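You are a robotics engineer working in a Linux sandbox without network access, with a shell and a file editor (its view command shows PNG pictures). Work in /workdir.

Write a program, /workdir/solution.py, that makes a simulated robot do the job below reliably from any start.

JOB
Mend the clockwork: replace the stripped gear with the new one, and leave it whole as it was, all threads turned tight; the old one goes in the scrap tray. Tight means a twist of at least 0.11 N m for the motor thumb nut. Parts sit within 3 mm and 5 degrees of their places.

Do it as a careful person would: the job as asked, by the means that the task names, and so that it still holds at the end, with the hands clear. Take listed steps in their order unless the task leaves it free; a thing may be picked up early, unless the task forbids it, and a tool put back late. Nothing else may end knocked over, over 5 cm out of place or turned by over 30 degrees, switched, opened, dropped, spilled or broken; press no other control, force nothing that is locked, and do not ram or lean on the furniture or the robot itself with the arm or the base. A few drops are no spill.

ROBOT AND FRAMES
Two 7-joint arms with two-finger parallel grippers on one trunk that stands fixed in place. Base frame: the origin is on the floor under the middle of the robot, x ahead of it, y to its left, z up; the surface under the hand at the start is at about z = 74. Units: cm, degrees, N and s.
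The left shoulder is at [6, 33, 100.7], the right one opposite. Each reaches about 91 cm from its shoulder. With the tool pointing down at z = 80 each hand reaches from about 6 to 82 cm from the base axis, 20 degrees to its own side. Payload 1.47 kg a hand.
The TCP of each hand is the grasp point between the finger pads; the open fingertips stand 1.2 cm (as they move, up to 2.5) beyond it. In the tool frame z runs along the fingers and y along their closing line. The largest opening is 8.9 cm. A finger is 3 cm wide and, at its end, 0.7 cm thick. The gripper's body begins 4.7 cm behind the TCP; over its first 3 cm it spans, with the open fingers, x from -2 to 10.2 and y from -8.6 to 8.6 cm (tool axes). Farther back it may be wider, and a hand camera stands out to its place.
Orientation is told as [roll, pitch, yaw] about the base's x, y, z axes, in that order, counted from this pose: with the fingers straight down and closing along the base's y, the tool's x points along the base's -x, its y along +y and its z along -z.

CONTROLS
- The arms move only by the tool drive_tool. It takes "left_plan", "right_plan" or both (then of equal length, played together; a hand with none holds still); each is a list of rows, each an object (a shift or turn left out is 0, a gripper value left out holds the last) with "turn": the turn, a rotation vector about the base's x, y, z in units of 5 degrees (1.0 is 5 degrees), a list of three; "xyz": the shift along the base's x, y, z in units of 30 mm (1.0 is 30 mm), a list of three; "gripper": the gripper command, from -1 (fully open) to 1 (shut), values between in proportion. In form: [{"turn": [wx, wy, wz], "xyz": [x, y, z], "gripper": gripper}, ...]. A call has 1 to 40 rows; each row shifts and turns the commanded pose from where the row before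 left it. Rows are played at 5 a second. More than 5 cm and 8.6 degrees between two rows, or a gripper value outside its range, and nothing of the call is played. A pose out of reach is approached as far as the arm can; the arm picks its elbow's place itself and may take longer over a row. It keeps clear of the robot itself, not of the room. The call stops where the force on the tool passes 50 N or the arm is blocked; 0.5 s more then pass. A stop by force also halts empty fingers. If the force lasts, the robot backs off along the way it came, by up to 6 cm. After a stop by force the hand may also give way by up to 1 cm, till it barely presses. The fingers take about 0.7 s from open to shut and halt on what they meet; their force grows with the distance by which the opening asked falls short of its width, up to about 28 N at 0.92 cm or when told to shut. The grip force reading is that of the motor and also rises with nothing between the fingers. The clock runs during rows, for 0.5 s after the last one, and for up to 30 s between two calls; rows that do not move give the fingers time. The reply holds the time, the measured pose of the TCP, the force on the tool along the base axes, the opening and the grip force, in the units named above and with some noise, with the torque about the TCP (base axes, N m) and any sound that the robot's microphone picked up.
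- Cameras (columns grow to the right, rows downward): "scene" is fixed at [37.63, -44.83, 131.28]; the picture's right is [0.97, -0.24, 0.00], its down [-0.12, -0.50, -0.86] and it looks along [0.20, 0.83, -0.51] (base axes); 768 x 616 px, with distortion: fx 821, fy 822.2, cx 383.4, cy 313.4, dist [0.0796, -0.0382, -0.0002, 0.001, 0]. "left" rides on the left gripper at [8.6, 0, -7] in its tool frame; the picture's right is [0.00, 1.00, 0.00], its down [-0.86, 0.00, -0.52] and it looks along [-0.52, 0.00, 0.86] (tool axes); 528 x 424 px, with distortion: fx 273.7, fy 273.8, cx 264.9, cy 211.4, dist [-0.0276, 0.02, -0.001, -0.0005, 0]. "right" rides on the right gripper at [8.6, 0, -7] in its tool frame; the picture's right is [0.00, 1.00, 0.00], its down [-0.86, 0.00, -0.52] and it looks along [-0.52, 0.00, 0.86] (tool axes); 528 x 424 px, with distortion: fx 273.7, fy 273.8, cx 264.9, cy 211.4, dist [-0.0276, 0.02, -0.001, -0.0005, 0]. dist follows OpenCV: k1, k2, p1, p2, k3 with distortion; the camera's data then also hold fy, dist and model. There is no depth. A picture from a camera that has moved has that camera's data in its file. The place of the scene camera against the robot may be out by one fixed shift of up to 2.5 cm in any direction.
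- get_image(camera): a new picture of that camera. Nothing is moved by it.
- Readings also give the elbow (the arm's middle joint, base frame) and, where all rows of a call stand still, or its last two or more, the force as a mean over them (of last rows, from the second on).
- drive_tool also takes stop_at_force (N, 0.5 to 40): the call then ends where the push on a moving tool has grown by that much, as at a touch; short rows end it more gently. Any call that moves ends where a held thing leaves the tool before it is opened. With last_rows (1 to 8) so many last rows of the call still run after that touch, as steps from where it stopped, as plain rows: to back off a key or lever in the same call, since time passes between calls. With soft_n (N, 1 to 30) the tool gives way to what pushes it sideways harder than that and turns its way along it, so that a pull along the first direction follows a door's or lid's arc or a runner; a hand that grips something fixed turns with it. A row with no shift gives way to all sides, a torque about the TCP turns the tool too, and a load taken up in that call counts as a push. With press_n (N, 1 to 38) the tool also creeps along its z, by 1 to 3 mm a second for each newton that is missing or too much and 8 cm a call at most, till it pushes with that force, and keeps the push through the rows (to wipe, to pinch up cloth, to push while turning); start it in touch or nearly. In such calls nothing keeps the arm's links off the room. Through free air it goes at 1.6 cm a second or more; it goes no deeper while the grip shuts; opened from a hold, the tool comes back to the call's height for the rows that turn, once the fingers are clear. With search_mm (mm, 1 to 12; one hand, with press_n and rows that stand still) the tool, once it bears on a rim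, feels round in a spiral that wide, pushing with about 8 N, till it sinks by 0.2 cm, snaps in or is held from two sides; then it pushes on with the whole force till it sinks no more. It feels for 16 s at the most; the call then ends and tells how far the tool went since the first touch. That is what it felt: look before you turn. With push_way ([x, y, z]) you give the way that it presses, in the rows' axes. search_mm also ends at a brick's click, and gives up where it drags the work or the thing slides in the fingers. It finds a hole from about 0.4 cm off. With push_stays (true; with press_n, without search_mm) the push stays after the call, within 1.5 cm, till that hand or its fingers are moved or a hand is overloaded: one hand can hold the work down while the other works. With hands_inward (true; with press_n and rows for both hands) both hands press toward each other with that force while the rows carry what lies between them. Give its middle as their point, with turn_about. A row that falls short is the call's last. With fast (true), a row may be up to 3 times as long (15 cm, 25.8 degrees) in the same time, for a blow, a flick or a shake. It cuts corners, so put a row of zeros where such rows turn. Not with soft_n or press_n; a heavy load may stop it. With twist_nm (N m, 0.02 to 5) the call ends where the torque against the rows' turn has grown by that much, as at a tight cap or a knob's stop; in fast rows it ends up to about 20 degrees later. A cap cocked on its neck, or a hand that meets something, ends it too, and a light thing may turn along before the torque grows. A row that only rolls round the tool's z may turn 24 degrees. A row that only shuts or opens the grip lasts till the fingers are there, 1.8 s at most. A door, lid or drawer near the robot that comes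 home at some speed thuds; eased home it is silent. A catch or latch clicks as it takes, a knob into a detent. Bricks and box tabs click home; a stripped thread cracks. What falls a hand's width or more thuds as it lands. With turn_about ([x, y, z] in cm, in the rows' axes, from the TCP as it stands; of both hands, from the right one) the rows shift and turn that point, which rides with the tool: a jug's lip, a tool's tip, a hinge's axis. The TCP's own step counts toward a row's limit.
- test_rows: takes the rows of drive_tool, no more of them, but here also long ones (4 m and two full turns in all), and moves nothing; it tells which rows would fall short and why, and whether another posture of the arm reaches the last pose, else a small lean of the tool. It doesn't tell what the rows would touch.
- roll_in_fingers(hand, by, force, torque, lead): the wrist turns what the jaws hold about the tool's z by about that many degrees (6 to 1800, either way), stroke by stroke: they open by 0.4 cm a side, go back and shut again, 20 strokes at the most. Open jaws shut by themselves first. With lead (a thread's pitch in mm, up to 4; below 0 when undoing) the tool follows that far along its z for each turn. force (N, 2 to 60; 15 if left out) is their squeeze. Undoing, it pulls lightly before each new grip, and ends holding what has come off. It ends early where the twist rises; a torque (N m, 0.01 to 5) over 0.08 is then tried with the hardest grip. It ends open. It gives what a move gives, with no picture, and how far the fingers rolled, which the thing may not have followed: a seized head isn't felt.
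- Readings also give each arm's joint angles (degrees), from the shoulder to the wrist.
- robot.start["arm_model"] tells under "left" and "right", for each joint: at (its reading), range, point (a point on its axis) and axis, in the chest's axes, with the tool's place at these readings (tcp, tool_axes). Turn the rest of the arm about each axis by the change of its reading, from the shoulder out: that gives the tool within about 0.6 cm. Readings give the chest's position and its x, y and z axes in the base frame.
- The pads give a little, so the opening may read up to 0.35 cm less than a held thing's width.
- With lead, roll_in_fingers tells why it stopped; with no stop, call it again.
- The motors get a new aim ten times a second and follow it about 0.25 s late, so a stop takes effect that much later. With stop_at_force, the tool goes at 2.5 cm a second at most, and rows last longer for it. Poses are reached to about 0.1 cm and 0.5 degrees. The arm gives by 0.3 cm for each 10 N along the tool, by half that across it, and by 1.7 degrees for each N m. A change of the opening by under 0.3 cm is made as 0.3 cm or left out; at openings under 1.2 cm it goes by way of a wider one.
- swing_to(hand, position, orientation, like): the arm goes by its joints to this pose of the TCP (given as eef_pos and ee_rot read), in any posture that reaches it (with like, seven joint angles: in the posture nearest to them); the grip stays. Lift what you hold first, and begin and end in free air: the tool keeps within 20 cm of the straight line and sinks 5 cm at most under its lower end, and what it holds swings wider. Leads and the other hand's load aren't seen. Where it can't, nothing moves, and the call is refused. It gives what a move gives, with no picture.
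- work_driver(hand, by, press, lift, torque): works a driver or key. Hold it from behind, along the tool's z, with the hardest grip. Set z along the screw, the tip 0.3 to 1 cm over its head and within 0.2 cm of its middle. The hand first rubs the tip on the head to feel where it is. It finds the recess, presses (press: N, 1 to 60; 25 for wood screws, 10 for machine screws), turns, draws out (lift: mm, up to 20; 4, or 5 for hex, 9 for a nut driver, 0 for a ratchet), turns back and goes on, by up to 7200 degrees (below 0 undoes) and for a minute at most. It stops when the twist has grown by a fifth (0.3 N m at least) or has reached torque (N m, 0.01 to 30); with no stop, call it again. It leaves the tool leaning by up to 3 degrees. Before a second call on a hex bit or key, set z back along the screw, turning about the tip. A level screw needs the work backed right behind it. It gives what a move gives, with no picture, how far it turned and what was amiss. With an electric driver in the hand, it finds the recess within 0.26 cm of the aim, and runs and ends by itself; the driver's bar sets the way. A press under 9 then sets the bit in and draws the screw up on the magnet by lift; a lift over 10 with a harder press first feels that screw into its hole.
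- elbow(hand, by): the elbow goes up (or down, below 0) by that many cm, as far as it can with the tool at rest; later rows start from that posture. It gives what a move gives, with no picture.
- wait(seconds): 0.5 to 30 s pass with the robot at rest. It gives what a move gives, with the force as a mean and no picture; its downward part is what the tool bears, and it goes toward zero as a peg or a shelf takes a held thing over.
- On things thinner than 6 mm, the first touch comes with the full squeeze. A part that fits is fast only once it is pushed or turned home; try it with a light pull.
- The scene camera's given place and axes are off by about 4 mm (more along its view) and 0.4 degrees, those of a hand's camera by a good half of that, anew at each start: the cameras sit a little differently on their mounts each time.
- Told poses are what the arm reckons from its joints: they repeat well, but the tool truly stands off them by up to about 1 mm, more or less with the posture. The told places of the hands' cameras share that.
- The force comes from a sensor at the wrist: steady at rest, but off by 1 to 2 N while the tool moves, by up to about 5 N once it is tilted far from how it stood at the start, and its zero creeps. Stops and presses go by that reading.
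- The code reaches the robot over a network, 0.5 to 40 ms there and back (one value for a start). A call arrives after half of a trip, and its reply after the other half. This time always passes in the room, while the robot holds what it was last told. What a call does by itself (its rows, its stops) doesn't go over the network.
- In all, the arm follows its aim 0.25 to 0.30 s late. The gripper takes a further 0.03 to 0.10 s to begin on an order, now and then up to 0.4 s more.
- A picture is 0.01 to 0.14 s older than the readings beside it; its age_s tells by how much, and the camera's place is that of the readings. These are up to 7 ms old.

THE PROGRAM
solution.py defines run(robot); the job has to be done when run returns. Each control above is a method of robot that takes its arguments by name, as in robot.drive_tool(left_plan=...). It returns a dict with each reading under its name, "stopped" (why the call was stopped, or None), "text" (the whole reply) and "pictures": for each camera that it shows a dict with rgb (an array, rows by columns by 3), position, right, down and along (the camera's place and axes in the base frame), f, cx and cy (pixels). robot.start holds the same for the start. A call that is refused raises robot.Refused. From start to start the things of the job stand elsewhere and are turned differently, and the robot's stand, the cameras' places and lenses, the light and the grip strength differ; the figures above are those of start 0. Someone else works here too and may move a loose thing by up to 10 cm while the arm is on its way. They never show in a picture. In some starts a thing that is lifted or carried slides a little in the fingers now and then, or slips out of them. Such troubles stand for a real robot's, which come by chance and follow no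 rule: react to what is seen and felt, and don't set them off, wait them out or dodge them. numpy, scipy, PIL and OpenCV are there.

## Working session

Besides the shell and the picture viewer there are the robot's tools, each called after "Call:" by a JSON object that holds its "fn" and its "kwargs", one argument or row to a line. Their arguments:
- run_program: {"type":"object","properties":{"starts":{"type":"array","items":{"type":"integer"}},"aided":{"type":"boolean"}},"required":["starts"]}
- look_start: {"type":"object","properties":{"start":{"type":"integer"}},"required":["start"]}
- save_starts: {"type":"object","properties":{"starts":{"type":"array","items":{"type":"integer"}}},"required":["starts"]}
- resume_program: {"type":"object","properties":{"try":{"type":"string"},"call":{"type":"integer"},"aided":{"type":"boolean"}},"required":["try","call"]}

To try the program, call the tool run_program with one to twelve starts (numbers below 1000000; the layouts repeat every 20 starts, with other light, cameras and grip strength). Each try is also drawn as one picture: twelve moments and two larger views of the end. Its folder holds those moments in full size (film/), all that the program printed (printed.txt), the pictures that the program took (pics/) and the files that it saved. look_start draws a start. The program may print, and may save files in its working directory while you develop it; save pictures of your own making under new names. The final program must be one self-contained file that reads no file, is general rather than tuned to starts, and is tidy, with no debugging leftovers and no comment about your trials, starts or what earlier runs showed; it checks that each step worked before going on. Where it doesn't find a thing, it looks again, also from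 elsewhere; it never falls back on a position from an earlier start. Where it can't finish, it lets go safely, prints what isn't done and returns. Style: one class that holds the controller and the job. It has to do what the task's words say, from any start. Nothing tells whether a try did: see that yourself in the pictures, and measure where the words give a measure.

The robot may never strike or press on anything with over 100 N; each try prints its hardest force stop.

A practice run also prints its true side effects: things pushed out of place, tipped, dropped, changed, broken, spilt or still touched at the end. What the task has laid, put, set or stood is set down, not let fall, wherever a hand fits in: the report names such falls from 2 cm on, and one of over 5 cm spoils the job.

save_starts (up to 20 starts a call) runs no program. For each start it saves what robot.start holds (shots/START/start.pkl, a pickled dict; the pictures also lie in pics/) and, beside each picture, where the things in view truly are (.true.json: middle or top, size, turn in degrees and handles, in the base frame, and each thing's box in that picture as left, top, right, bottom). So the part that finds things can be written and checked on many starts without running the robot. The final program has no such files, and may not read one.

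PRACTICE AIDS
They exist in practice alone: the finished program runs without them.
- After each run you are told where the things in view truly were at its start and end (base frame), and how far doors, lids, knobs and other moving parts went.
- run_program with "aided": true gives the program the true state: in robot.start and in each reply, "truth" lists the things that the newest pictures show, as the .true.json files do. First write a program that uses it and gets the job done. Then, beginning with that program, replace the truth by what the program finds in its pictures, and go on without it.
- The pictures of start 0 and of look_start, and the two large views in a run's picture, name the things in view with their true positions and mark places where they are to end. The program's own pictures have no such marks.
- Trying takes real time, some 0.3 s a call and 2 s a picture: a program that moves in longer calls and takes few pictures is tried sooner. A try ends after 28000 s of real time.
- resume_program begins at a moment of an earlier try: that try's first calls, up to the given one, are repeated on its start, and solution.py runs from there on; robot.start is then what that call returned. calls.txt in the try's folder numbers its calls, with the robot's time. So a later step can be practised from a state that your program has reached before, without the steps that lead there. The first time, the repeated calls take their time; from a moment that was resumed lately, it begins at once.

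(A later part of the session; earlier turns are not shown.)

```bash
cd /workdir && wc -l core.py && sed -n 1,420p core.py
```

```text
1487 core.py
"""Mends the clockwork motor: the stripped gear is swapped for the new one.

The left arm does the work and its camera finds and measures everything. Lengths are in cm, angles
in degrees. A pose is (x, y, yaw). The motor's own frame has y along the cover, toward its stripe.
"""
from collections import namedtuple
from contextlib import suppress

import cv2
import numpy as np
from scipy.optimize import least_squares
from scipy.spatial.transform import Rotation

TABLE = 74.0
TRAVEL = TABLE + 12.5           # height of the TCP at which a held part clears the motor
SURVEY = TABLE + 28.0
SHOULDER = np.array([6.0, 33.0])
UPRIGHT_REACH = 69.0            # from the shoulder; farther out the tool has to lean
WRIST = 24.7                    # from the TCP to the wrist's centre
FULL_GAP = 8.9
SLACK = 1.2                     # by so much the jaws open wider than a part, and are asked to shut narrower
WRIST_RANGE = (-125, 160)       # yaws of the tool, counted from the middle of the last joint's range
PITCHES = np.arange(-25, 71, 5)     # at which a part can be set down; above 0 the camera is raised
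UP = np.array([0.0, 0.0, 1.0])
LEVEL = np.zeros(3)
WORK_YAW = -90.0                # the camera on the motor's +y side, the jaws across the cover
RIGHT_PARK = np.array([30.0, -54.0, TABLE + 32])    # out of the way of the left wrist, however it leans
HAND_MARGIN, ELBOW_MARGIN = 4.0, 7.0    # by which they keep off the table's left edge
ELBOW_DRIFT = np.array([2, 2, 0.6, 0.15, 0.6, 0.6, 0.6])    # how far the elbow may wander for each unit of a move
STILL = {'xyz': [0, 0, 0]}

# Hue range and saturation range of each material, after white balance.
COLOURS = {
    'blue': (205, 245, 0.35, 1.0), 'yellow': (44, 60, 0.55, 1.0), 'brass': (35, 44, 0.42, 1.0),
    'wood': (25, 36, 0.3, 0.53), 'orange': (10, 23, 0.55, 1.0), 'brown': (21, 34, 0.42, 0.8),
    'green': (100, 150, 0.2, 1.0),
}
# Weights of red, green and blue under which a hole in that material stands out best.
HOLE_CONTRAST = {'blue': (-1, 0, 1), 'yellow': (1, 0, -1), 'brass': (0, 1, 1), 'brown': (1, 1, 0), 'green': (1, 1, 1)}

# half: half sizes; bulk, top, grasp: heights of the widest portion, the top and the TCP over the foot;
# width: the jaws' gap on it; profile: radius, top and whether it has the part's colour, from the foot up;
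# seat: y and foot height on the motor; shelf: where to park it, in the motor's frame.
Part = namedtuple('Part', 'name colour half bulk top bore grasp width profile seat shelf')
NUT_A = Part('first thumb nut', 'brass', (0.95,), 0.75, 1.3, 0.27, 2.8, 1.87,
             ((0.55, 0.2, True), (0.95, 1.3, True)), (-6.2, 6.1), (-1, -14))
NUT_B = NUT_A._replace(name='second thumb nut', seat=(6.2, 6.1), shelf=(-8, -14))
COVER = Part('cover', 'yellow', (1.9, 7.62), 0.9, 1.0, 0.2, 2.65, 3.81, (), (0.0, 5.05), (-18.5, -2))
GOVERNOR = Part('governor', 'green', (1.3,), 1.15, 1.7, 0.21, 3.3, 2.6,
                ((0.9, 0.6, False), (1.3, 1.7, True)), (-3.3, 4.2), (-11.5, -2))
NEW_GEAR = Part('new gear', 'brass', (1.97,), 0.45, 2.2, 0.21, 3.7, 1.29,
                ((0.65, 0.2, True), (1.97, 0.7, True), (0.65, 2.2, True)), (-0.4, 3.7), (-11.5, 5))
OLD_GEAR = NEW_GEAR._replace(name='stripped gear', colour='brown')
TRAY = Part('scrap tray', 'orange', (5.0, 4.25), 1.5, 2.2, 0, 0, 0, (), None, None)
NUTS = (NUT_A, NUT_B)

# How a part sits in the hand: the jaws' gap, and its bulk's middle and its rotation in the hand's frame.
Grip = namedtuple('Grip', 'width middle turn')

# What stays on the motor: x, y, half sizes, lowest and highest height, and the colour if a part may be taken for it.
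# Studs and axles are stouter than in life, so that they cannot pass between the points of the hand's model.
FIXTURES = (
    (0, 0, (7.0, 8.2), 0, 1.8, 'wood'), (0.9, 0, (5.6, 7.5), 1.8, 1.9, 'blue'),     # base and plate
    (0, -6.2, (0.55,), 1.9, 6.0, 'brass'), (0, 6.2, (0.55,), 1.9, 6.0, 'brass'),    # posts
    (0, -6.2, (0.45,), 6.0, 7.4, None), (0, 6.2, (0.45,), 6.0, 7.4, None),          # studs
    (0, -0.4, (0.45,), 1.9, 3.7, 'brass'), (0, -0.4, (0.45,), 3.7, 6.55, None),     # the gear's axle
    (0, -3.3, (0.45,), 1.9, 6.55, None),                                            # the governor's axle
    (0, 2.6, (2.1,), 3.2, 4.6, None), (0, 2.6, (0.7,), 4.6, 6.55, None),            # steel gear
    (3.8, 2.6, (2.8,), 1.9, 4.2, None), (3.8, 2.6, (1.75,), 4.2, 8.1, None),        # barrel and winder
)
TRAY_FLOOR = 0.4
TRAY_SHAPE = ((0, 0, TRAY.half, 0, TRAY_FLOOR, 'orange'),
              *[(x, 0, (0.35, 4.25), 0, TRAY.top, 'orange') for x in (-4.65, 4.65)],
              *[(0, y, (5.0, 0.35), 0, TRAY.top, 'orange') for y in (-3.9, 3.9)])

COVER_GRIP = -1.2               # y of the grip on the cover, clear of the winder
STRIPE = 4.45                   # y of its dark stripe
PLATE_HEIGHT = 1.87
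PIN_HEIGHT = 7.4                # the studs' tips
AXLE_HEIGHT = 6.55
PLATE_MIDDLE = np.array([0.9, 0.0, 0.0])
PLATE_HOLES = PLATE_MIDDLE + np.array([[1.27 * i, 1.27 * j, 0] for i in range(-4, 5) for j in np.arange(-5.5, 6)])
COVER_HOLES = np.array([[1.27 * i, 1.27 * j, 0] for i in (-1, 0, 1) for j in np.arange(-5.5, 6)
                        if j != 3.5 and (i or j in (5.5, 1.5, 0.5, -1.5, -3.5, -5.5))])

DRAG = 4.0                      # how far a part is drawn out of a tight spot
ATTEMPTS = 8                    # at each step

THREAD_LENGTH = 0.5
STROKE = 216                    # one turn of the wrist on a nut
STROKE_LEAD = 0.08 * STROKE / 360
TIGHT, TIGHT_ENOUGH = 0.18, 0.13    # N m

# Where the TCP goes to look: for the motor (x, y), and from the motor on (x, y and the tool's yaw).
OVERLOOKS = ((45, 18), (45, -2), (58, 22), (32, 24))
CALIBRATION_POSES = ((3, 5, -90), (-4, -6, -90), (-2, 0, -180), (3, -5, -270), (-4, 6, -270))
LOOKOUTS = ((-7, 17, -270), (-7, -2, -270), (-7, -6, -90), (-18, 10, -315), (0, 20, -240), (-16, -10, -60),
            (0, -12, -120), (-7, 14, -90))
SEARCH_SITES = ((-3, 0), (-14, -13), (-14, 14), (3, 20), (3, -14), (-12, 26))

CELL = 0.5                      # the map of the free table top
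MAP_CENTRE, MAP_HALF = np.array([50.0, 20.0, TABLE]), 50.0


def jaws(gap):
    """The row that sets the jaws to a gap."""
    return {'gripper': 1 - 2 * gap / FULL_GAP}


def shares(mask):
    """Equal weights over a mask that sum to one."""
    return np.float32(mask) / max(mask.sum(), 1)


def spin(yaw):
    """Matrix of a turn about the vertical."""
    return Rotation.from_euler('z', yaw, degrees=True).as_matrix()


def about(axis, angle):
    return Rotation.from_euler(axis, angle, degrees=True)


def attitude(yaw, tilt):
    """The tool's rotation for a yaw and then a tilt, which is a level rotation vector."""
    return Rotation.from_rotvec(tilt, degrees=True) * about('z', yaw)


def yaw_and_tilt(rotation, near_yaw):
    _, _, z, w = rotation.as_quat()
    yaw = near_yaw + wrap(np.degrees(2 * np.arctan2(z, w)) - near_yaw)
    return yaw, (rotation * about('z', -yaw)).as_rotvec(degrees=True)


def wrap(angle, period=360):
    return (angle + period / 2) % period - period / 2


def bearing(place):
    """The direction from the shoulder to a place."""
    return float(np.degrees(np.arctan2(place[1] - SHOULDER[1], place[0] - SHOULDER[0])))


def wrist_angle(place, yaw):
    """About where the last joint stands when the tool is over a place at a yaw."""
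    return yaw + 180 - bearing(place)


def point(pose, height, x=0.0, y=0.0):
    """The point (x, y) of a pose's own frame at the given height."""
    return np.array([pose[0], pose[1], height]) + spin(pose[2]) @ [x, y, 0]


def grid(half_x, half_y, step):
    xs, ys = (np.arange(-round(h / step), round(h / step) + 1) * step for h in (half_x, half_y))
    x, y = np.meshgrid(xs, ys, indexing='ij')
    return np.stack([x, y, 0 * x], -1)


def outside(points, half):
    """How far points lie outside a disc or a rectangle about the origin."""
    if len(half) == 1:
        return np.hypot(points[..., 0], points[..., 1]) - half[0]
    return (np.abs(points[..., :2]) - half).max(-1)


def prism(half, low, high):
    """The corners of a drum or a box about the z axis."""
    outline = ([half[0] * spin(angle)[:2, 0] for angle in range(0, 360, 18)] if len(half) == 1
               else [(x * half[0], y * half[1]) for x in (-1, 1) for y in (-1, 1)])
    return np.array([[x, y, z] for z in (low, high) for x, y in outline])


def sections(part):
    """Half sizes, foot, top and whether it has the part's colour, for each section of a part."""
    if not part.profile:
        return [(part.half, 0, part.top, True)]
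    feet = [0] + [top for _, top, _ in part.profile]
    return [((radius,), foot, top, coloured) for foot, (radius, top, coloured) in zip(feet, part.profile)]


def pieces(part):
    """A part's convex pieces about its bulk's middle, from the foot up: 0 grey, 1 of its colour, 2 dark."""
    if part == COVER:
        plate, stripe = (prism(half, part.top, part.top) for half in (part.half, (1.9, 0.3)))
        flanges = [(prism((0, part.half[1]), 0, part.top) + [x, 0, 0], 1) for x in (-1.9, 1.9)]
        shapes = [*flanges, (plate, 1), (stripe + [0, STRIPE, 0], 2)]
    else:
        foot, top = ((prism((part.bore,), z, z), 2) for z in (0, part.top))
        shapes = [foot, *[(prism(*size), int(coloured)) for *size, coloured in sections(part)], top]
    return [(corners - part.bulk * UP, paint) for corners, paint in shapes]


def hull(part):
    """Points on the outside of a part, about its bulk's middle."""
    if part == COVER:
        return np.vstack([prism((1.9, y), 0, part.top) for y in np.linspace(1, 7.62, 4)]) - part.bulk * UP
    return np.vstack([corners for corners, _ in pieces(part)[1:-1]])


def fingertip(gap):
    """How far the fingers reach beyond the TCP."""
    return 2.5 - 1.35 * (gap / FULL_GAP) ** 2


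def hand_shape(width):
    """Points on the hand as it shuts on a part; its frame has z toward the wrist and the camera at -x."""
    tip, jaw = fingertip(width), (width + SLACK) / 2
    side = [(x, y, rise - tip) for x in np.linspace(-1.5, 1.5, 5)
            for rise, thickness in ((0, 0.7), (1.2, 1.0), (2.4, 1.5)) for y in (width / 2, jaw + 0.1, jaw + thickness)]
    side += [(x, jaw + y, z) for x in (-1.9, 0, 1.9) for y, z in ((0, 2.0), (2.5, 2.0), (3.5, 3.5), (5, 4.7))]
    side += [(x, 2.2, 4.7) for x in (-10.2, -7.5, -5, 2)] + [(3.8, 3.0, z) for z in (9, 14, 19, 24)]
    return np.vstack([side, np.multiply(side, [1, -1, 1])])


class Mender:
    """The arm's controller, the vision and the job."""

    class Setback(Exception):
        """A step went wrong and may be tried again."""

    def __init__(self, robot):
        self.robot = robot
        self.state = robot.start
        self.aim = self.measured_aim(-90)   # commanded position, yaw and tilt of the tool
        self.lean = LEVEL                   # the tilt that moves are to end with
        self.way_back = None                # the aim from which a move that ran into something began
        self.mount = np.zeros(6)            # correction of the camera's told place and axes
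        self.motor = None
        self.held = None
        self.grip = None
        self.fitted = {*NUTS, COVER, GOVERNOR, OLD_GEAR}
        self.tight = {*NUTS}
        self.places = {}                    # poses of the things that stand upright on the table
        self.astray = {}                    # where parts that lie anyhow were last
        self.unloaded = 0.0                 # the upward force on the tool before the jaws shut
        self.setbacks = 0                   # in the present step
        self.view = None                    # the latest picture
        self.cells = MAP_CENTRE + grid(MAP_HALF, MAP_HALF, CELL)
        self.free = np.zeros(self.cells.shape[:2], bool)
        self.bare = self.free.copy()        # the cells that were ever seen free
        self.on_table = ~self.free
        self.left_edge = SHOULDER[1] + 17   # taken to be close until it is seen

    def note(self, *words):
        pass

    # ---------------------------------------------------------------- the arm

    @property
    def position(self):
        return np.array(self.state['left_eef_pos'], float)

    @property
    def rotation(self):
        return Rotation.from_euler('xyz', self.state['left_ee_rot'], degrees=True)

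    @property
    def force(self):
        return np.array(self.state['left_ft_force'], float)

    @property
    def twist(self):
        return self.state['left_ft_torque'][2]

    @property
    def gap(self):
        return self.state['left_finger_gap']

    @property
    def elbow_room(self):
        """How far the elbow may yet go to the left."""
        return self.left_edge - ELBOW_MARGIN - self.state['left_elbow'][1]

    @property
    def yaw(self):
        return self.aim[3]

    def measured_aim(self, near_yaw):
        yaw, tilt = yaw_and_tilt(self.rotation, near_yaw)
        return np.r_[self.position, yaw, tilt]

    def drive(self, rows, aim, **guard):
        """Plays rows that end at the aim; returns whether the guard stopped them."""
        self.state = self.robot.drive_tool(left_plan=rows, **guard)
        stopped, reached = self.state['stopped'], self.measured_aim((self.yaw + aim[3]) / 2)
        short = np.linalg.norm(reached[:3] - aim[:3]) > 1.2 or np.linalg.norm(reached[3:] - aim[3:]) > 4
        self.way_back = self.aim if (not guard if stopped else short) else None
        self.aim = reached if stopped or short else aim
        if self.held and (self.gap < self.grip.width - 0.4 or 'left the tool' in (stopped or '')):
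            part, self.held, self.way_back = self.held, None, None
            self.lose(part, self.position)
            raise self.Setback(f'the {part.name} slipped out of the fingers')
        if self.way_back is not None:
            raise self.Setback(f'the arm was {stopped}' if stopped else 'the arm fell short of its goal')
        return bool(stopped)

    def move(self, goal, yaw=None, gap=None, step=2.5, **guard):
        """Goes straight to the goal; returns whether the guard stopped it."""
        way = np.r_[goal, self.yaw if yaw is None else yaw, self.lean] - self.aim
        count = int(np.ceil(max(np.linalg.norm(way[:3]) / step, (abs(way[3]) + np.linalg.norm(way[4:])) / 8, 1)))
        aims = self.aim + np.linspace(0, 1, count + 1)[:, None] * way
        for first in range(0, count, 39):
            leg = aims[first:first + 40]
            turns = [(attitude(b[3], b[4:]) * attitude(a[3], a[4:]).inv()).as_rotvec(degrees=True)
                     for a, b in zip(leg, leg[1:])]
            rows = [{'xyz': list(way[:3] / count / 3), 'turn': list(turn / 5)} for turn in turns]
            if gap is not None:
                rows[0].update(jaws(gap))
            if self.drive(rows + [STILL], leg[-1].copy(), **guard):
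                return True
        if np.linalg.norm(self.force) < 1.5:
            self.aim[:3] += 0.3 * (self.position - self.aim[:3])
        return False

    def roll(self, angle, rate=24, before=(), after=(), **guard):
        """Turns the upright tool about its own axis, between other rows that leave it in place."""
        count = max(int(np.ceil(abs(angle) / rate)), 1)
        rows = [*before, *[{'turn': [0, 0, angle / count / 5]}] * count, *after]
        return self.drive(rows, np.r_[self.aim[:3], self.yaw + angle, spin(angle) @ self.aim[4:]], **guard)

    def set_jaws(self, gap):
        self.drive([jaws(gap)], self.aim)

    def lift(self, height, step=2.5, **guard):
        return self.move(np.r_[self.aim[:2], height], step=step, **guard)

    def lower(self, goal, force, step=0.1):
        """Feels its way down to the goal; returns how far short of it something was met."""
        met = np.inf
        while self.move(goal, step=step, stop_at_force=force):
            met, earlier = self.position[2], met
            if met > earlier - 0.1 or met < goal[2] + 0.25:
                return met - goal[2]
        return 0.0

    @staticmethod
    def elbow_wish(goal, yaw):
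        """The y at which the elbow stays clear of whatever is to the left, however the wrist turns next."""
        return 0.8 * SHOULDER[1] + 0.2 * goal[1] - 3 - 0.04 * wrist_angle(goal, yaw)

    def posture(self, goal, yaw, tilt):
        """Joint angles that reach a pose with the elbow where it is wished."""
        model, wanted = self.robot.start['arm_model']['left'], attitude(yaw, tilt)
        tool = Rotation.from_matrix(np.transpose(model['tool_axes'])) * about('y', 180)

        def errors(angles):
            turn, shift, joints = Rotation.identity(), np.array(self.state['chest position']), []
            for pivot, axis, change in zip(np.array(model['point']), np.array(model['axis']), angles - model['at']):
                joints.append(turn.apply(pivot) + shift)
                turn = turn * Rotation.from_rotvec(axis * change, degrees=True)
                shift = joints[-1] - turn.apply(pivot)
            return np.r_[turn.apply(model['tcp']) + shift - goal, 30 * (turn * tool * wanted.inv()).as_rotvec(),
                         0.1 * (joints[3][1] - self.elbow_wish(goal, yaw))]
        low, high = np.transpose(model['range']) + [[10], [-10]]
        guess = np.clip([40 - bearing(goal), 20, -30, 115, 0, 65, wrist_angle(goal, yaw)], low + 1, high - 1)
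        return least_squares(errors, guess, bounds=(low, high), max_nfev=40).x

    def swing(self, goal, yaw):
        """Goes by the joints into a good posture at a pose in free air, if the robot finds a way there."""
        angles, like = attitude(yaw, self.lean).as_euler('xyz', degrees=True), self.posture(goal, yaw, self.lean)
        for _ in range(ATTEMPTS):
            with suppress(self.robot.Refused):
                self.state = self.robot.swing_to(hand='left', position=list(goal), orientation=list(angles),
                                                 like=list(like))
                self.aim = self.measured_aim(yaw)
                return

    def free_elbow(self):
        """Raises the elbow, and so brings it inward, if it is far out to the left."""
        if self.elbow_room < 5:
            self.state = self.robot.elbow(hand='left', by=8)

    def tuck_elbow(self):
        """Brings the elbow to where it is wished; the tool ends where it was."""
        goal = self.aim[:3].copy()
        self.free_elbow()
        self.lift(max(goal[2], TRAVEL + 6))
        self.swing(self.aim[:3], self.yaw)
        self.move(goal)

    def mind_elbow(self):
        """Keeps the elbow about where it is wished: along its arc while that leads there, else by a swing."""
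        elbow, wrist = self.state['left_elbow'][:2], self.position + WRIST * self.rotation.apply(UP)
        outward = elbow[1] - self.elbow_wish(self.aim, self.yaw)
        if outward < -9 and np.linalg.norm(self.lean) < 30:
            self.state = self.robot.elbow(hand='left', by=2)
        elif outward > 2 and (elbow - SHOULDER) @ spin(bearing(wrist))[:2, 1] < -3:
            self.state = self.robot.elbow(hand='left', by=-min(0.4 * outward, 3))
        elif self.elbow_room < 7 or (outward > 3 and not self.held):
            self.tuck_elbow()

    def brushes(self, end):
        """Whether the hand would come nearer to something tall on its straight way to an aim than at either end."""
        hand = hand_shape(FULL_GAP - SLACK)
        points = [aim[:3] + attitude(aim[3], aim[4:]).apply(hand) for aim in np.linspace(self.aim, end, 20)]
        crowding = self.crowding(np.array(points), self.held, 0)
        return crowding.max() > max(crowding[0], crowding[-1]) + 0.5

    def cross(self, end, gap):
        """Goes straight to an aim in free air, in legs so short that the elbow cannot wander out of its room."""
        share = 0
        while share < 1:
            way = end - self.aim
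            share = min(max(self.elbow_room, 6) / max(np.linalg.norm(way * ELBOW_DRIFT), 1), 1)
            aim = self.aim + share * way
            self.lean = aim[4:]
            self.move(aim[:3], aim[3], gap)
            self.mind_elbow()

    def travel(self, goal, yaw, gap=None, tilt=None):
        """Goes over the top of everything to a goal at least as high, leaning if it is far."""
        if self.aim[2] < TRAVEL - 0.2:
            self.lift(TRAVEL)
            self.mind_elbow()
        if tilt is None:
            way = goal[:2] - SHOULDER
            lean = np.degrees(np.arcsin(np.clip((np.linalg.norm(way) - UPRIGHT_REACH) / WRIST, 0, 0.5)))
            tilt = lean * np.array([way[1], -way[0], 0]) / np.linalg.norm(way)
        stops = [np.r_[goal, yaw, tilt]]
```

```bash
cd /workdir && sed -n 420,900p core.py
```

```text
        stops = [np.r_[goal, yaw, tilt]]
        if self.brushes(stops[0]):
            self.note('detour')
            clearing = self.motor_point(-6, 0, goal[2])
            stops[:0] = np.r_[clearing, self.aim[3:]], np.r_[clearing, yaw, tilt]
        for stop in stops:
            self.cross(stop, gap)

    def park_right_arm(self):
        way = RIGHT_PARK - self.state['right_eef_pos']
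        count = int(np.linalg.norm(way) / 4.5) + 1
        self.state = self.robot.drive_tool(right_plan=[{'xyz': list(way / count / 3)}] * count)

    # ------------------------------------------------------------- the camera

    def look(self, overwrite=True):
        """Takes a picture, and updates the map of the table with it."""
        self.view = self.develop(self.robot.get_image(camera='left')['pictures']['left'])
        self.view['hand'] = self.hand_mask(self.view)
        if self.mount.any():
            self.map_table(self.view, overwrite and not self.held and not self.astray)
        return self.view

    @staticmethod
    def develop(picture):
        """Balances a picture's colours on its grey things."""
        rgb = cv2.GaussianBlur(np.asarray(picture['rgb'], np.float32), (0, 0), 0.7) + 1
        samples = rgb[::4, ::4].reshape(-1, 3)
        samples = samples[(samples.min(1) > 25) & (samples.max(1) < 235)]
        gain = np.ones(3, np.float32)
        for limit in (0.3, 0.15, 0.08):
            grey = samples[np.ptp(samples * gain, axis=1) < limit * (samples * gain).max(1)]
            if len(grey) > 100:
                gain = 1 / np.median(grey / grey.mean(1, keepdims=True), axis=0)
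        axes = Rotation.from_matrix([picture['right'], picture['down'], picture['along']]).as_matrix()
        return dict(picture, rgb=rgb * gain, hsv=cv2.cvtColor(rgb * gain, cv2.COLOR_RGB2HSV), axes=axes)

    def camera(self, view, mount=None):
        """The camera's true place and axes (as rows)."""
        mount = self.mount if mount is None else mount
        return (view['position'] + mount[:3] @ view['axes'],
                Rotation.from_rotvec(mount[3:], degrees=True).as_matrix().T @ view['axes'])

    def pixels(self, view, points):
        place, axes = self.camera(view)
        local = (points - place) @ axes.T
        x, y = np.moveaxis(local[..., :2] / np.maximum(local[..., 2:], 1e-3), -1, 0)
        k1, k2, p1, p2, k3 = view['dist']
        r = np.minimum(x * x + y * y, 4)
        scale = 1 + r * (k1 + r * (k2 + r * k3))
        column = view['cx'] + view['f'] * (x * scale + 2 * p1 * x * y + p2 * (r + 2 * x * x))
        row = view['cy'] + view['fy'] * (y * scale + p1 * (r + 2 * y * y) + 2 * p2 * x * y)
        return np.clip(np.stack([column, row], -1), -5000, 5000).astype(np.float32)

    def sample(self, view, image, points):
        """The image's values at a sheet of points in the room."""
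        return cv2.remap(np.float32(image), self.pixels(view, points), None, cv2.INTER_LINEAR)

    @staticmethod
    def colour(view, name):
        hue_low, hue_high, low, high = COLOURS[name]
        hue, saturation, value = np.moveaxis(view['hsv'], 2, 0)
        glare = (name == 'brass') & (value > 220) & (saturation < 0.55)
        return np.float32((hue > hue_low) & (hue < hue_high + 7 * glare) & (saturation > low - 0.08 * glare)
                          & (saturation < high) & (value > 18))

    def match(self, layers, centre, radius, size, angles=(0,), allowed=None):
        """Best fit of (view, image, pattern) layers on a level plane near the centre: its score and pose."""
        step = 0.1 if size < 4 else 0.2
        own, spots = grid(size, size, step), centre + grid(radius, radius, step)
        sheet = centre + grid(radius + size, radius + size, step)
        images = [self.sample(view, image, sheet) for view, image, _ in layers]
        bias = -0.003 * np.linalg.norm(spots - centre, axis=2) - (0 if allowed is None else 9 * ~allowed(spots))
        best = -np.inf, None
        for angle in angles:
            turned = own @ spin(angle)
            score = bias + sum(cv2.matchTemplate(image, np.float32(pattern(turned)), cv2.TM_CCORR)
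                               for image, (_, _, pattern) in zip(images, layers))
            at = np.unravel_index(score.argmax(), score.shape)
            if score[at] > best[0]:
                best = score[at], np.r_[spots[at][:2], angle]
        return best

    def holes(self, view, colour, origin, turn, holes, radius, reach):
        """Finds holes near their expected places; returns those found and their rays in the camera's axes."""
        step = 0.04
        own = grid(*(np.abs(holes[:, :2]).max(0) + reach + 0.7), step)
        sheet = origin + own @ turn.T
        image = self.sample(view, view['rgb'] @ HOLE_CONTRAST[colour], sheet)
        distance = np.linalg.norm(grid(radius + 0.3, radius + 0.3, step), axis=2)
        disc, rim = distance <= radius, np.abs(distance - radius - 0.21) < 0.07
        around = np.maximum(cv2.filter2D(image, -1, shares(rim)), 8)
        depth = 1 - cv2.filter2D(image, -1, shares(disc)) / around
        peaks = (depth > 0.3) & (depth == cv2.dilate(depth, np.ones((7, 7))))
        peaks &= cv2.erode(image, np.uint8(rim)) > 0.5 * around
        place, axes = self.camera(view)
        found, rays, span = [], [], round(reach / step)
        for hole in holes:
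            i, j = np.round((hole[:2] - own[0, 0, :2]) / step).astype(int) - span
            window = (depth * peaks)[i:i + 2 * span + 1, j:j + 2 * span + 1]
            if window.any():
                i, j = np.array([i, j]) + np.unravel_index(window.argmax(), window.shape)
                shift = [step * (a - c) / min(a - 2 * b + c, -1e-6)
                         for a, b, c in (depth[i - 2:i + 3:2, j], depth[i, j - 2:j + 3:2])]
                ray = axes @ (sheet[i, j] + turn[:, :2] @ shift - place)
                found.append(hole)
                rays.append(ray / ray[2])
        return np.reshape(found, (-1, 3)), np.reshape(rays, (-1, 3))

    def misses(self, view, points, rays, mount=None):
        """How far points lie beside their rays."""
        place, axes = self.camera(view, mount)
        local = (points - place) @ axes.T
        return (local - rays * local[:, 2:])[:, :2]

    def fit_holes(self, view, colour, holes, origin, yaw, tilt=None):
        """Pose of a perforated sheet as (x, y, z, yaw, two tilts); without a tilt it is held level at its height."""
        def turn(x):
            return attitude(x[3], np.r_[x[4:], 0]).as_matrix()

        def errors(x):
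            return np.r_[self.misses(view, x[:3] + found @ turn(x).T, rays).ravel(), (x - fit) * stiffness]
        fit = np.r_[origin, yaw, (LEVEL if tilt is None else tilt)[:2]]
        stiffness = np.array([0, 0, 1, 0, 0.2, 0.2]) * (10 if tilt is None else 0.01)
        for reach in (0.48, 0.2):
            found, rays = self.holes(view, colour, fit[:3], turn(fit), holes, 0.2, reach)
            if len(found) < 8:
                return None
            solution = least_squares(errors, fit, loss='soft_l1', f_scale=0.03)
            fit = solution.x
        return fit if np.median(np.abs(solution.fun)) < 0.06 else None

    def bore(self, view, part, top, reach):
        """The middle of a round part's top, taken to lie at the height of the guess."""
        _, rays = self.holes(view, part.colour, top, np.eye(3), np.zeros((1, 3)), part.bore, reach)
        if len(rays) == 0:
            return None
        place, axes = self.camera(view)
        way = rays[0] @ axes
        return place + way * (top[2] - place[2]) / way[2]

    def spot_motor(self, view, near, radius, angles):
        """The motor's pose from its blue plate in the wooden frame, or None."""
        def frame(points):
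            plate = outside(points - PLATE_MIDDLE, (5.72, 7.62)) < 0
            return shares(plate) - shares(~plate & (outside(points, (6.9, 8.2)) < 0))
        evidence = self.colour(view, 'blue') - self.colour(view, 'wood')
        return self.match([(view, evidence, frame)], np.r_[near[:2], TABLE + PLATE_HEIGHT], radius, 11, angles)

    def measure_motor(self, view):
        """Updates the motor's pose from the holes of its plate; returns whether they were seen."""
        for radius, turn in ((1, 6), (12, 42)):
            score, pose = self.spot_motor(view, self.motor, radius, self.motor[2] + np.arange(-turn, turn + 1, 3))
            if score > 0.3 and np.abs(pose - self.motor).max(initial=0, where=[True, True, False]) < radius - 0.1:
                fit = self.fit_holes(view, 'blue', PLATE_HOLES, point(pose, TABLE + PLATE_HEIGHT), pose[2])
                if fit is not None:
                    self.motor = fit[[0, 1, 3]]
                    return True
        return False

    def spot(self, view, part, near, radius, foot=TABLE, shunned=()):
        """Rough pose of a part by its colour and outline, or None."""
        def body(points):
            stripe = (np.abs(points[..., 1] - STRIPE) < 0.35) & (part == COVER)
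            inside = outside(points, part.half) < 0
            return shares(inside & ~stripe) - 0.2 * shares(inside & stripe) - 0.6 * rim(points)

        def rim(points):
            return shares(np.abs(outside(points, part.half) - 0.85) < 0.35)

        def allowed(spots):
            return np.all([np.linalg.norm(spots[..., :2] - other[:2], axis=2) > 2 for other in shunned], axis=0)
        colour = self.colour(view, part.colour)
        layers = [(view, colour, body)]
        if foot == TABLE:
            layers = [(view, colour * ~self.motor_mask(view), body), (view, 0.5 * view['table'] - 0.5, rim)]
        angles = {COVER: range(-180, 180, 4), TRAY: range(-90, 90, 6)}.get(part, (0,))
        size = np.ceil(np.linalg.norm(part.half) + 1.3)
        score, pose = self.match(layers, np.r_[near[:2], foot + part.bulk], radius, size, angles,
                                 allowed if shunned else None)
        self.note('spot', part.name, round(score, 2), pose.round(2))
        return pose if score > 0.5 else None

    def measure(self, view, part, pose):
        """Exact pose of a thing that stands on the table about at the pose, or None."""
        top = point(pose, TABLE + part.top)
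        if part == COVER:
            fit = self.fit_holes(view, part.colour, COVER_HOLES, top, pose[2])
            return None if fit is None else fit[[0, 1, 3]]
        if part in (TRAY, OLD_GEAR):
            return pose
        top = self.bore(view, part, top, 0.4)
        return None if top is None else np.r_[top[:2], 0]

    # ------------------------------------------------- the map of the table top

    def silhouette(self, view, pose, half, low, high):
        """The pixels that a drum or a box at a pose covers."""
        mask = np.zeros(view['rgb'].shape[:2], np.uint8)
        corners = point(pose, 0) + prism(half, low, high) @ spin(pose[2]).T
        return cv2.fillConvexPoly(mask, cv2.convexHull(np.int32(self.pixels(view, corners))), 1) > 0

    def motor_mask(self, view):
        """The pixels that the motor may cover."""
        return (self.silhouette(view, self.motor, (7, 8.2), TABLE, TABLE + 2)
                | self.silhouette(view, self.motor, (2, 7.7), TABLE + 2, TABLE + PIN_HEIGHT))

    def hand_mask(self, view):
        """The pixels that the fingers, and what they hold, may cover."""
        rows, columns = np.indices(view['rgb'].shape[:2])
        aside, below = np.abs(columns - view['cx']) / view['f'], (rows - view['cy']) / view['f'] - 0.06
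        inner = 0.04 * self.gap
        fingers = (below > 0) & (aside < inner + 0.1 + 1.3 * below) & ((aside > inner - 0.045) | bool(self.held))
        return fingers | (below > 0.6)

    def map_table(self, view, overwrite):
        """Marks as free the smooth grey that joins the table already known."""
        _, saturation, value = np.moveaxis(view['hsv'], 2, 0)
        slope = np.hypot(*np.gradient(cv2.GaussianBlur(np.log(value), (0, 0), 1.2)))
        hand = view['hand']
        smooth = (cv2.blur(saturation, (3, 3)) < 0.17) & (slope < 0.025) & ~hand
        count, regions = cv2.connectedComponents(np.uint8(smooth), connectivity=4)
        pixels = self.pixels(view, self.cells)
        under = cv2.remap(np.float32(regions), pixels, None, cv2.INTER_NEAREST).astype(int)
        votes, sizes = (np.bincount(labels, minlength=count) for labels in (under[self.free], under.ravel()))
        votes[0] = 0
        chosen = (votes > 0.5 * votes.max()) | (votes > 0.5 * sizes + 20)
        view['table'] = cv2.dilate(np.uint8(chosen[regions]), np.ones((5, 5))) * np.float32(saturation < 0.25)
        if overwrite:
            steep = np.linalg.norm(self.cells - view['position'], axis=2) < 1.25 * (view['position'][2] - TABLE)
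            self.free &= ~(steep & (self.sample(view, ~hand & ~self.motor_mask(view), self.cells) > 0.99))
        self.free |= self.on_table & (self.sample(view, view['table'], self.cells) > 0.5)
        self.bare |= self.free

    def find_edges(self):
        """Finds where the free table top ends toward the robot, where the map is cut off, and to the left."""
        i, j = self.cell_of(self.motor_point(-10, 0, TABLE))
        runs = np.cumprod(self.bare[i::-1, max(j - 30, 0):j + 16], axis=0).sum(0)
        self.on_table[:i + 1 - int(max(np.percentile(runs, 15), 12 / CELL))] = False
        self.free &= self.on_table
        self.bare &= self.on_table
        self.left_edge = np.median((self.cells[..., 1] * self.bare)[i:i + 36].max(1))

    def beyond(self, pose, half):
        """How far each cell of the map lies outside an outline at the pose."""
        return outside((self.cells - point(pose, TABLE)) @ spin(pose[2]), half)

    def solids(self, but):
        """Pose, half sizes, lowest and highest z and colour of all that is known but one part."""
        def fixed(pose, shape):
            return [(np.r_[point(pose, 0, x, y)[:2], pose[2]], half, TABLE + low, TABLE + high, colour)
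                    for x, y, half, low, high, colour in shape]
        solids = fixed(self.motor, FIXTURES)
        standing = [(part, *self.seat(part)) for part in self.fitted]
        for part, pose, foot in standing + [(part, pose, TABLE) for part, pose in self.places.items()]:
            if part == TRAY:
                solids += fixed(pose, TRAY_SHAPE)
            elif part != but:
                solids += [(pose, half, foot + low, foot + high, part.colour) for half, low, high, _ in sections(part)]
        return solids

    def relief(self):
        """Guessed heights of the unknown things on the table; a wide one counts as tall, a sliver as shadow."""
        unknown = ~self.free
        for pose, half in [(self.motor, (7, 8.2))] + [(pose, part.half) for part, pose in self.places.items()]:
            unknown &= self.beyond(pose, half) > 1.2
        unknown = cv2.morphologyEx(np.uint8(unknown), cv2.MORPH_OPEN, cv2.getStructuringElement(cv2.MORPH_CROSS, (3, 3)))
        depth = CELL * cv2.distanceTransform(unknown * self.on_table, cv2.DIST_L2, 3)
        heights = np.minimum(unknown + 4 * depth, 25)
        return cv2.dilate(np.float32(heights), cv2.getStructuringElement(cv2.MORPH_ELLIPSE, (7, 7)))

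    @staticmethod
    def cell_of(points):
        """The indices of the map's cells under points."""
        cells = np.round((points[..., :2] - MAP_CENTRE[:2] + MAP_HALF) / CELL).astype(int)
        return tuple(np.moveaxis(np.clip(cells, 0, round(2 * MAP_HALF / CELL)), -1, 0))

    def crowding(self, points, part, margin):
        """How far each set of points, come straight down, would run into the table or anything but the part."""
        depth = np.maximum(TABLE + self.relief()[self.cell_of(points)] - points[..., 2], 0)
        depth = np.maximum(depth, points[..., 1] + HAND_MARGIN - self.left_edge)
        for pose, half, _, top, _ in self.solids(part):
            distance = outside((points - point(pose, 0)) @ spin(pose[2]), half)
            depth = np.maximum(depth, np.minimum(margin - distance, top + 0.1 - points[..., 2]))
        return depth.max(-1) + 3 * depth.mean(-1)

    def roomy_yaw(self, part, pose):
        """The yaw at which the hand has most room at a thing on the table, and how crowded it is then."""
        yaws = pose[2] + WORK_YAW + np.arange(-540, 540, 180 if part == COVER else 15)
        yaws = np.array([yaw for yaw in yaws if WRIST_RANGE[0] < wrist_angle(pose, yaw) < WRIST_RANGE[1]])
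        hand = hand_shape(part.width)
        points = self.grasp_point(part, pose) + np.array([hand @ spin(yaw).T for yaw in yaws])
        tight, loose = (self.crowding(points, part, margin) for margin in (0.2, 1.0))
        sights = np.array([point(np.r_[pose[:2], yaw], TABLE, -3) for yaw in yaws])
        hidden = self.beyond(self.motor, (2, 7.7))[self.cell_of(sights)] < part.half[0]
        best = np.argmin(5 * tight + loose + hidden + 0.004 * np.abs(yaws - self.work_yaw()))
        return yaws[best], tight[best]

    def parking_place(self, part, points, wrist, shunned):
        """A free place for a part and the hand, given as points and the wrist's place over the part's middle."""
        wish = point(self.motor, TABLE, *part.shelf)
        spots = wish + grid(22, 36, 1).reshape(-1, 3)
        reach = [np.linalg.norm((spots + offset)[:, :2] - SHOULDER, axis=1) for offset in (0, wrist)]
        spots = spots[(np.min(reach, 0) > 25) & (np.max(reach, 0) < UPRIGHT_REACH - 3) & self.free[self.cell_of(spots)]]
        cost = 20 * self.crowding(spots[:, None] + points, part, 1.5) + np.linalg.norm(spots - wish, axis=1)
        cost += np.maximum(wish[0] - spots[:, 0], 0)
        for other in shunned:
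            cost += 100 * (np.linalg.norm(spots - other, axis=1) < 6)
        return spots[cost.argmin()]

    # ---------------------------------------------------------- finding things

    def work_yaw(self):
        """The yaw at which the jaws close across the motor's row of axles."""
        return wrap(self.motor[2] + WORK_YAW + 130, 180) - 130

    @staticmethod
    def grasp_point(part, pose, foot=TABLE):
        return point(pose, foot + part.grasp, 0, COVER_GRIP * (part == COVER))

    def seat(self, part):
        """The part's pose on the motor and the height of its foot."""
        return np.r_[point(self.motor, 0, 0, part.seat[0])[:2], self.motor[2]], TABLE + part.seat[1]

    def find_motor(self):
        for x, y in OVERLOOKS:
            goal = np.array([x, y, SURVEY])
            self.swing(goal, WORK_YAW)
            self.move(goal, WORK_YAW)
            view = self.look()
            score, pose = self.spot_motor(view, goal, 30, range(-180, 180, 6))
            self.note('motor', round(score, 2), pose)
            if score > 0.6:
                self.motor = pose
                return view
        raise self.Setback('the motor was not found')

    def calibrate(self):
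        """Looks at the motor from all round, and works out how the camera sits on the hand."""
        views, sightings = [], []
        for x, y, yaw in CALIBRATION_POSES:
            self.travel(self.motor_point(x, y, TRAVEL + 2), yaw)
            views.append(self.look())
            if self.measure_motor(views[-1]):
                for colour, holes, height in (('blue', PLATE_HOLES, PLATE_HEIGHT),
                                              ('yellow', COVER_HOLES, COVER.seat[1] + COVER.top)):
                    found, rays = self.holes(views[-1], colour, point(self.motor, TABLE + height), spin(self.motor[2]),
                                             holes, 0.2, 0.35)
                    sightings.append((views[-1], found + (TABLE + height) * UP, rays))

        def errors(x):
            misses = [self.misses(view, point(x[6:], 0) + found @ spin(x[8]).T, rays, x[:6]).ravel()
                      for view, found, rays in sightings]
            return np.concatenate(misses + [0.8 * x[:6]])
        if len(sightings) < 2 * len(CALIBRATION_POSES) - 2:
            raise self.Setback('the motor was not seen from all sides')
        solution = least_squares(errors, np.r_[np.zeros(6), self.motor], loss='soft_l1', f_scale=0.1)
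        self.note('calibration', solution.x.round(3), np.std(solution.fun).round(3))
        if np.std(solution.fun) > 0.08:
            raise self.Setback('the views of the motor disagree')
        self.mount, self.motor = solution.x[:6], solution.x[6:]
        return views

    def motor_point(self, x, y, height):
        """A point beside the motor, by the base's axes."""
        return np.array([self.motor[0] + x, self.motor[1] + y, height])

    def survey(self):
        """Finds the motor, calibrates the camera, maps the table and spots the tray and the new gear."""
        views = [self.find_motor()] + self.calibrate()
        self.free = np.abs(self.beyond(self.motor, (7, 8.2)) - 2) < 0.6
        for view in views[::-1]:
            self.map_table(view, overwrite=False)
        for x, y, yaw in LOOKOUTS[:2]:
            self.travel(self.motor_point(x, y, SURVEY), yaw)
            views.append(self.look(overwrite=False))
        self.find_edges()
        for part in (TRAY, NEW_GEAR):
            for view in views[::-1]:
                pose = self.spot(view, part, self.motor, 40)
                if pose is not None:
                    self.places[part] = pose
                    break

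    def find(self, part):
        """Hovers over a thing on the table and returns its exact pose; searches if it is not where it was."""
        shunned = [pose for other, pose in self.places.items() if other != part and other.colour == part.colour]
        carried = self.held or (OLD_GEAR if part == TRAY else part)
        for lookout in (None, *LOOKOUTS):
            pose = self.places.get(part)
            if lookout is not None:
                self.travel(self.motor_point(*lookout[:2], SURVEY), lookout[2])
                pose = self.spot(self.look(overwrite=False), part, self.motor, 40, shunned=shunned)
            for _ in range(4):
                if pose is None:
                    break
                self.places[part] = pose
                self.travel(np.r_[self.grasp_point(part, pose)[:2], TRAVEL], self.roomy_yaw(carried, pose)[0],
                            None if self.held else carried.width + SLACK)
                view = self.look()
                seen = self.spot(view, part, pose, 14, shunned=shunned)
                exact = None if seen is None else self.measure(view, part, seen)
                if seen is not None and np.linalg.norm(seen[:2] - pose[:2]) < 2.5:
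                    if exact is not None:
                        self.places[part] = exact
                        return exact
                    shunned.append(seen)
                    break
                pose = seen if exact is None else exact
        if part != TRAY:
            self.lose(part, self.places.get(part, self.motor))
        raise self.Setback(f'the {part.name} was not found standing on the table')

    def approach(self, part, yaw=None, gap=None):
        """Hovers over a part's seat with the motor freshly measured; returns the picture.

        The held cover would hide the motor, and so stays to one side.
        """
        def lookout():
            return np.r_[self.grasp_point(part, self.seat(part)[0])[:2] - [6 * (self.held == COVER), 0], TRAVEL]
        for _ in range(4):
            goal = lookout()
            self.travel(goal, self.work_yaw() if yaw is None else yaw, gap)
            view = self.look()
            if not self.measure_motor(view):
                self.travel(self.motor_point(-12 if self.held == COVER else -4, 0, SURVEY), WORK_YAW)
                score, pose = self.spot_motor(self.look(overwrite=False), self.motor, 20, range(-180, 180, 4))
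                self.motor = pose if score > 0.4 else self.motor
            elif np.linalg.norm(lookout() - goal) < 1:
                return view
        raise self.Setback('the motor could not be measured')

    def seated(self, view, part):
        """Whether the picture shows the part in its seat."""
        pose, foot = self.seat(part)
        top = point(pose, foot + part.top)
        if part == COVER:
            fit = self.fit_holes(view, part.colour, COVER_HOLES, top, pose[2], LEVEL)
            self.note('cover fit', None if fit is None else (fit - np.r_[top, pose[2], 0, 0]).round(2))
            return fit is not None and np.all(np.abs(fit - np.r_[top, pose[2], 0, 0]) < [0.2, 0.2, 0.2, 2, 1.5, 1.5])
        seen = self.spot(view, part, pose, 1, foot)
        return seen is not None and np.linalg.norm(seen[:2] - pose[:2]) < 0.45

    def held_pose(self):
        """The pose of the part that the upright hand holds, going by the grip."""
        middle = self.position + spin(self.yaw) @ self.grip.middle
        return np.r_[middle[:2], yaw_and_tilt(about('z', self.yaw) * self.grip.turn, 0)[0]]

    def in_hand(self, view):
        """The held part's pose and the height of its foot, or None if it does not sit as it was gripped."""
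        part, pose = self.held, self.held_pose()
        top, yaw = point(pose, self.position[2] + self.grip.middle[2] - part.bulk + part.top), pose[2]
        if part == COVER:
            fit = self.fit_holes(view, part.colour, COVER_HOLES, top, yaw, LEVEL)
            self.note('in hand', None if fit is None else (fit - np.r_[top, yaw, 0, 0]).round(2))
            if fit is None or np.abs(fit[4:]).max() > 1.5 or abs(fit[2] - top[2]) > 0.25:
                return None
            return fit[[0, 1, 3]], fit[2] - part.top
        seen = self.bore(view, part, top, 0.3)
        self.note('in hand', None if seen is None else (seen - top).round(2))
        if seen is None or np.linalg.norm(seen - top) > 0.13:
            return None
        return np.r_[seen[:2], self.motor[2]], top[2] - part.top

    # ---------------------------------------------------------- handling parts

    def lose(self, part, near):
        """Notes that it is no longer known how a part lies."""
        self.fitted.discard(part)
        if part in self.places:
            self.bare |= self.beyond(self.places.pop(part), part.half) < 1.5
        self.astray[part] = np.array(near[:2])

    def grasp(self, part, pose, foot):
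        """Comes down round an upright part and shuts the jaws on it."""
        goal = self.grasp_point(part, pose, foot)
        self.move(np.r_[goal[:2], min(self.aim[2], foot + part.top + 3.8)], gap=part.width + SLACK)
        if self.lower(goal, 6, step=0.25) > 0.2:
            self.lose(part, pose)
            raise self.Setback(f'the fingers met something on their way to the {part.name}')
        middle = (point(pose, foot + part.bulk) - self.position) @ spin(self.yaw)
```

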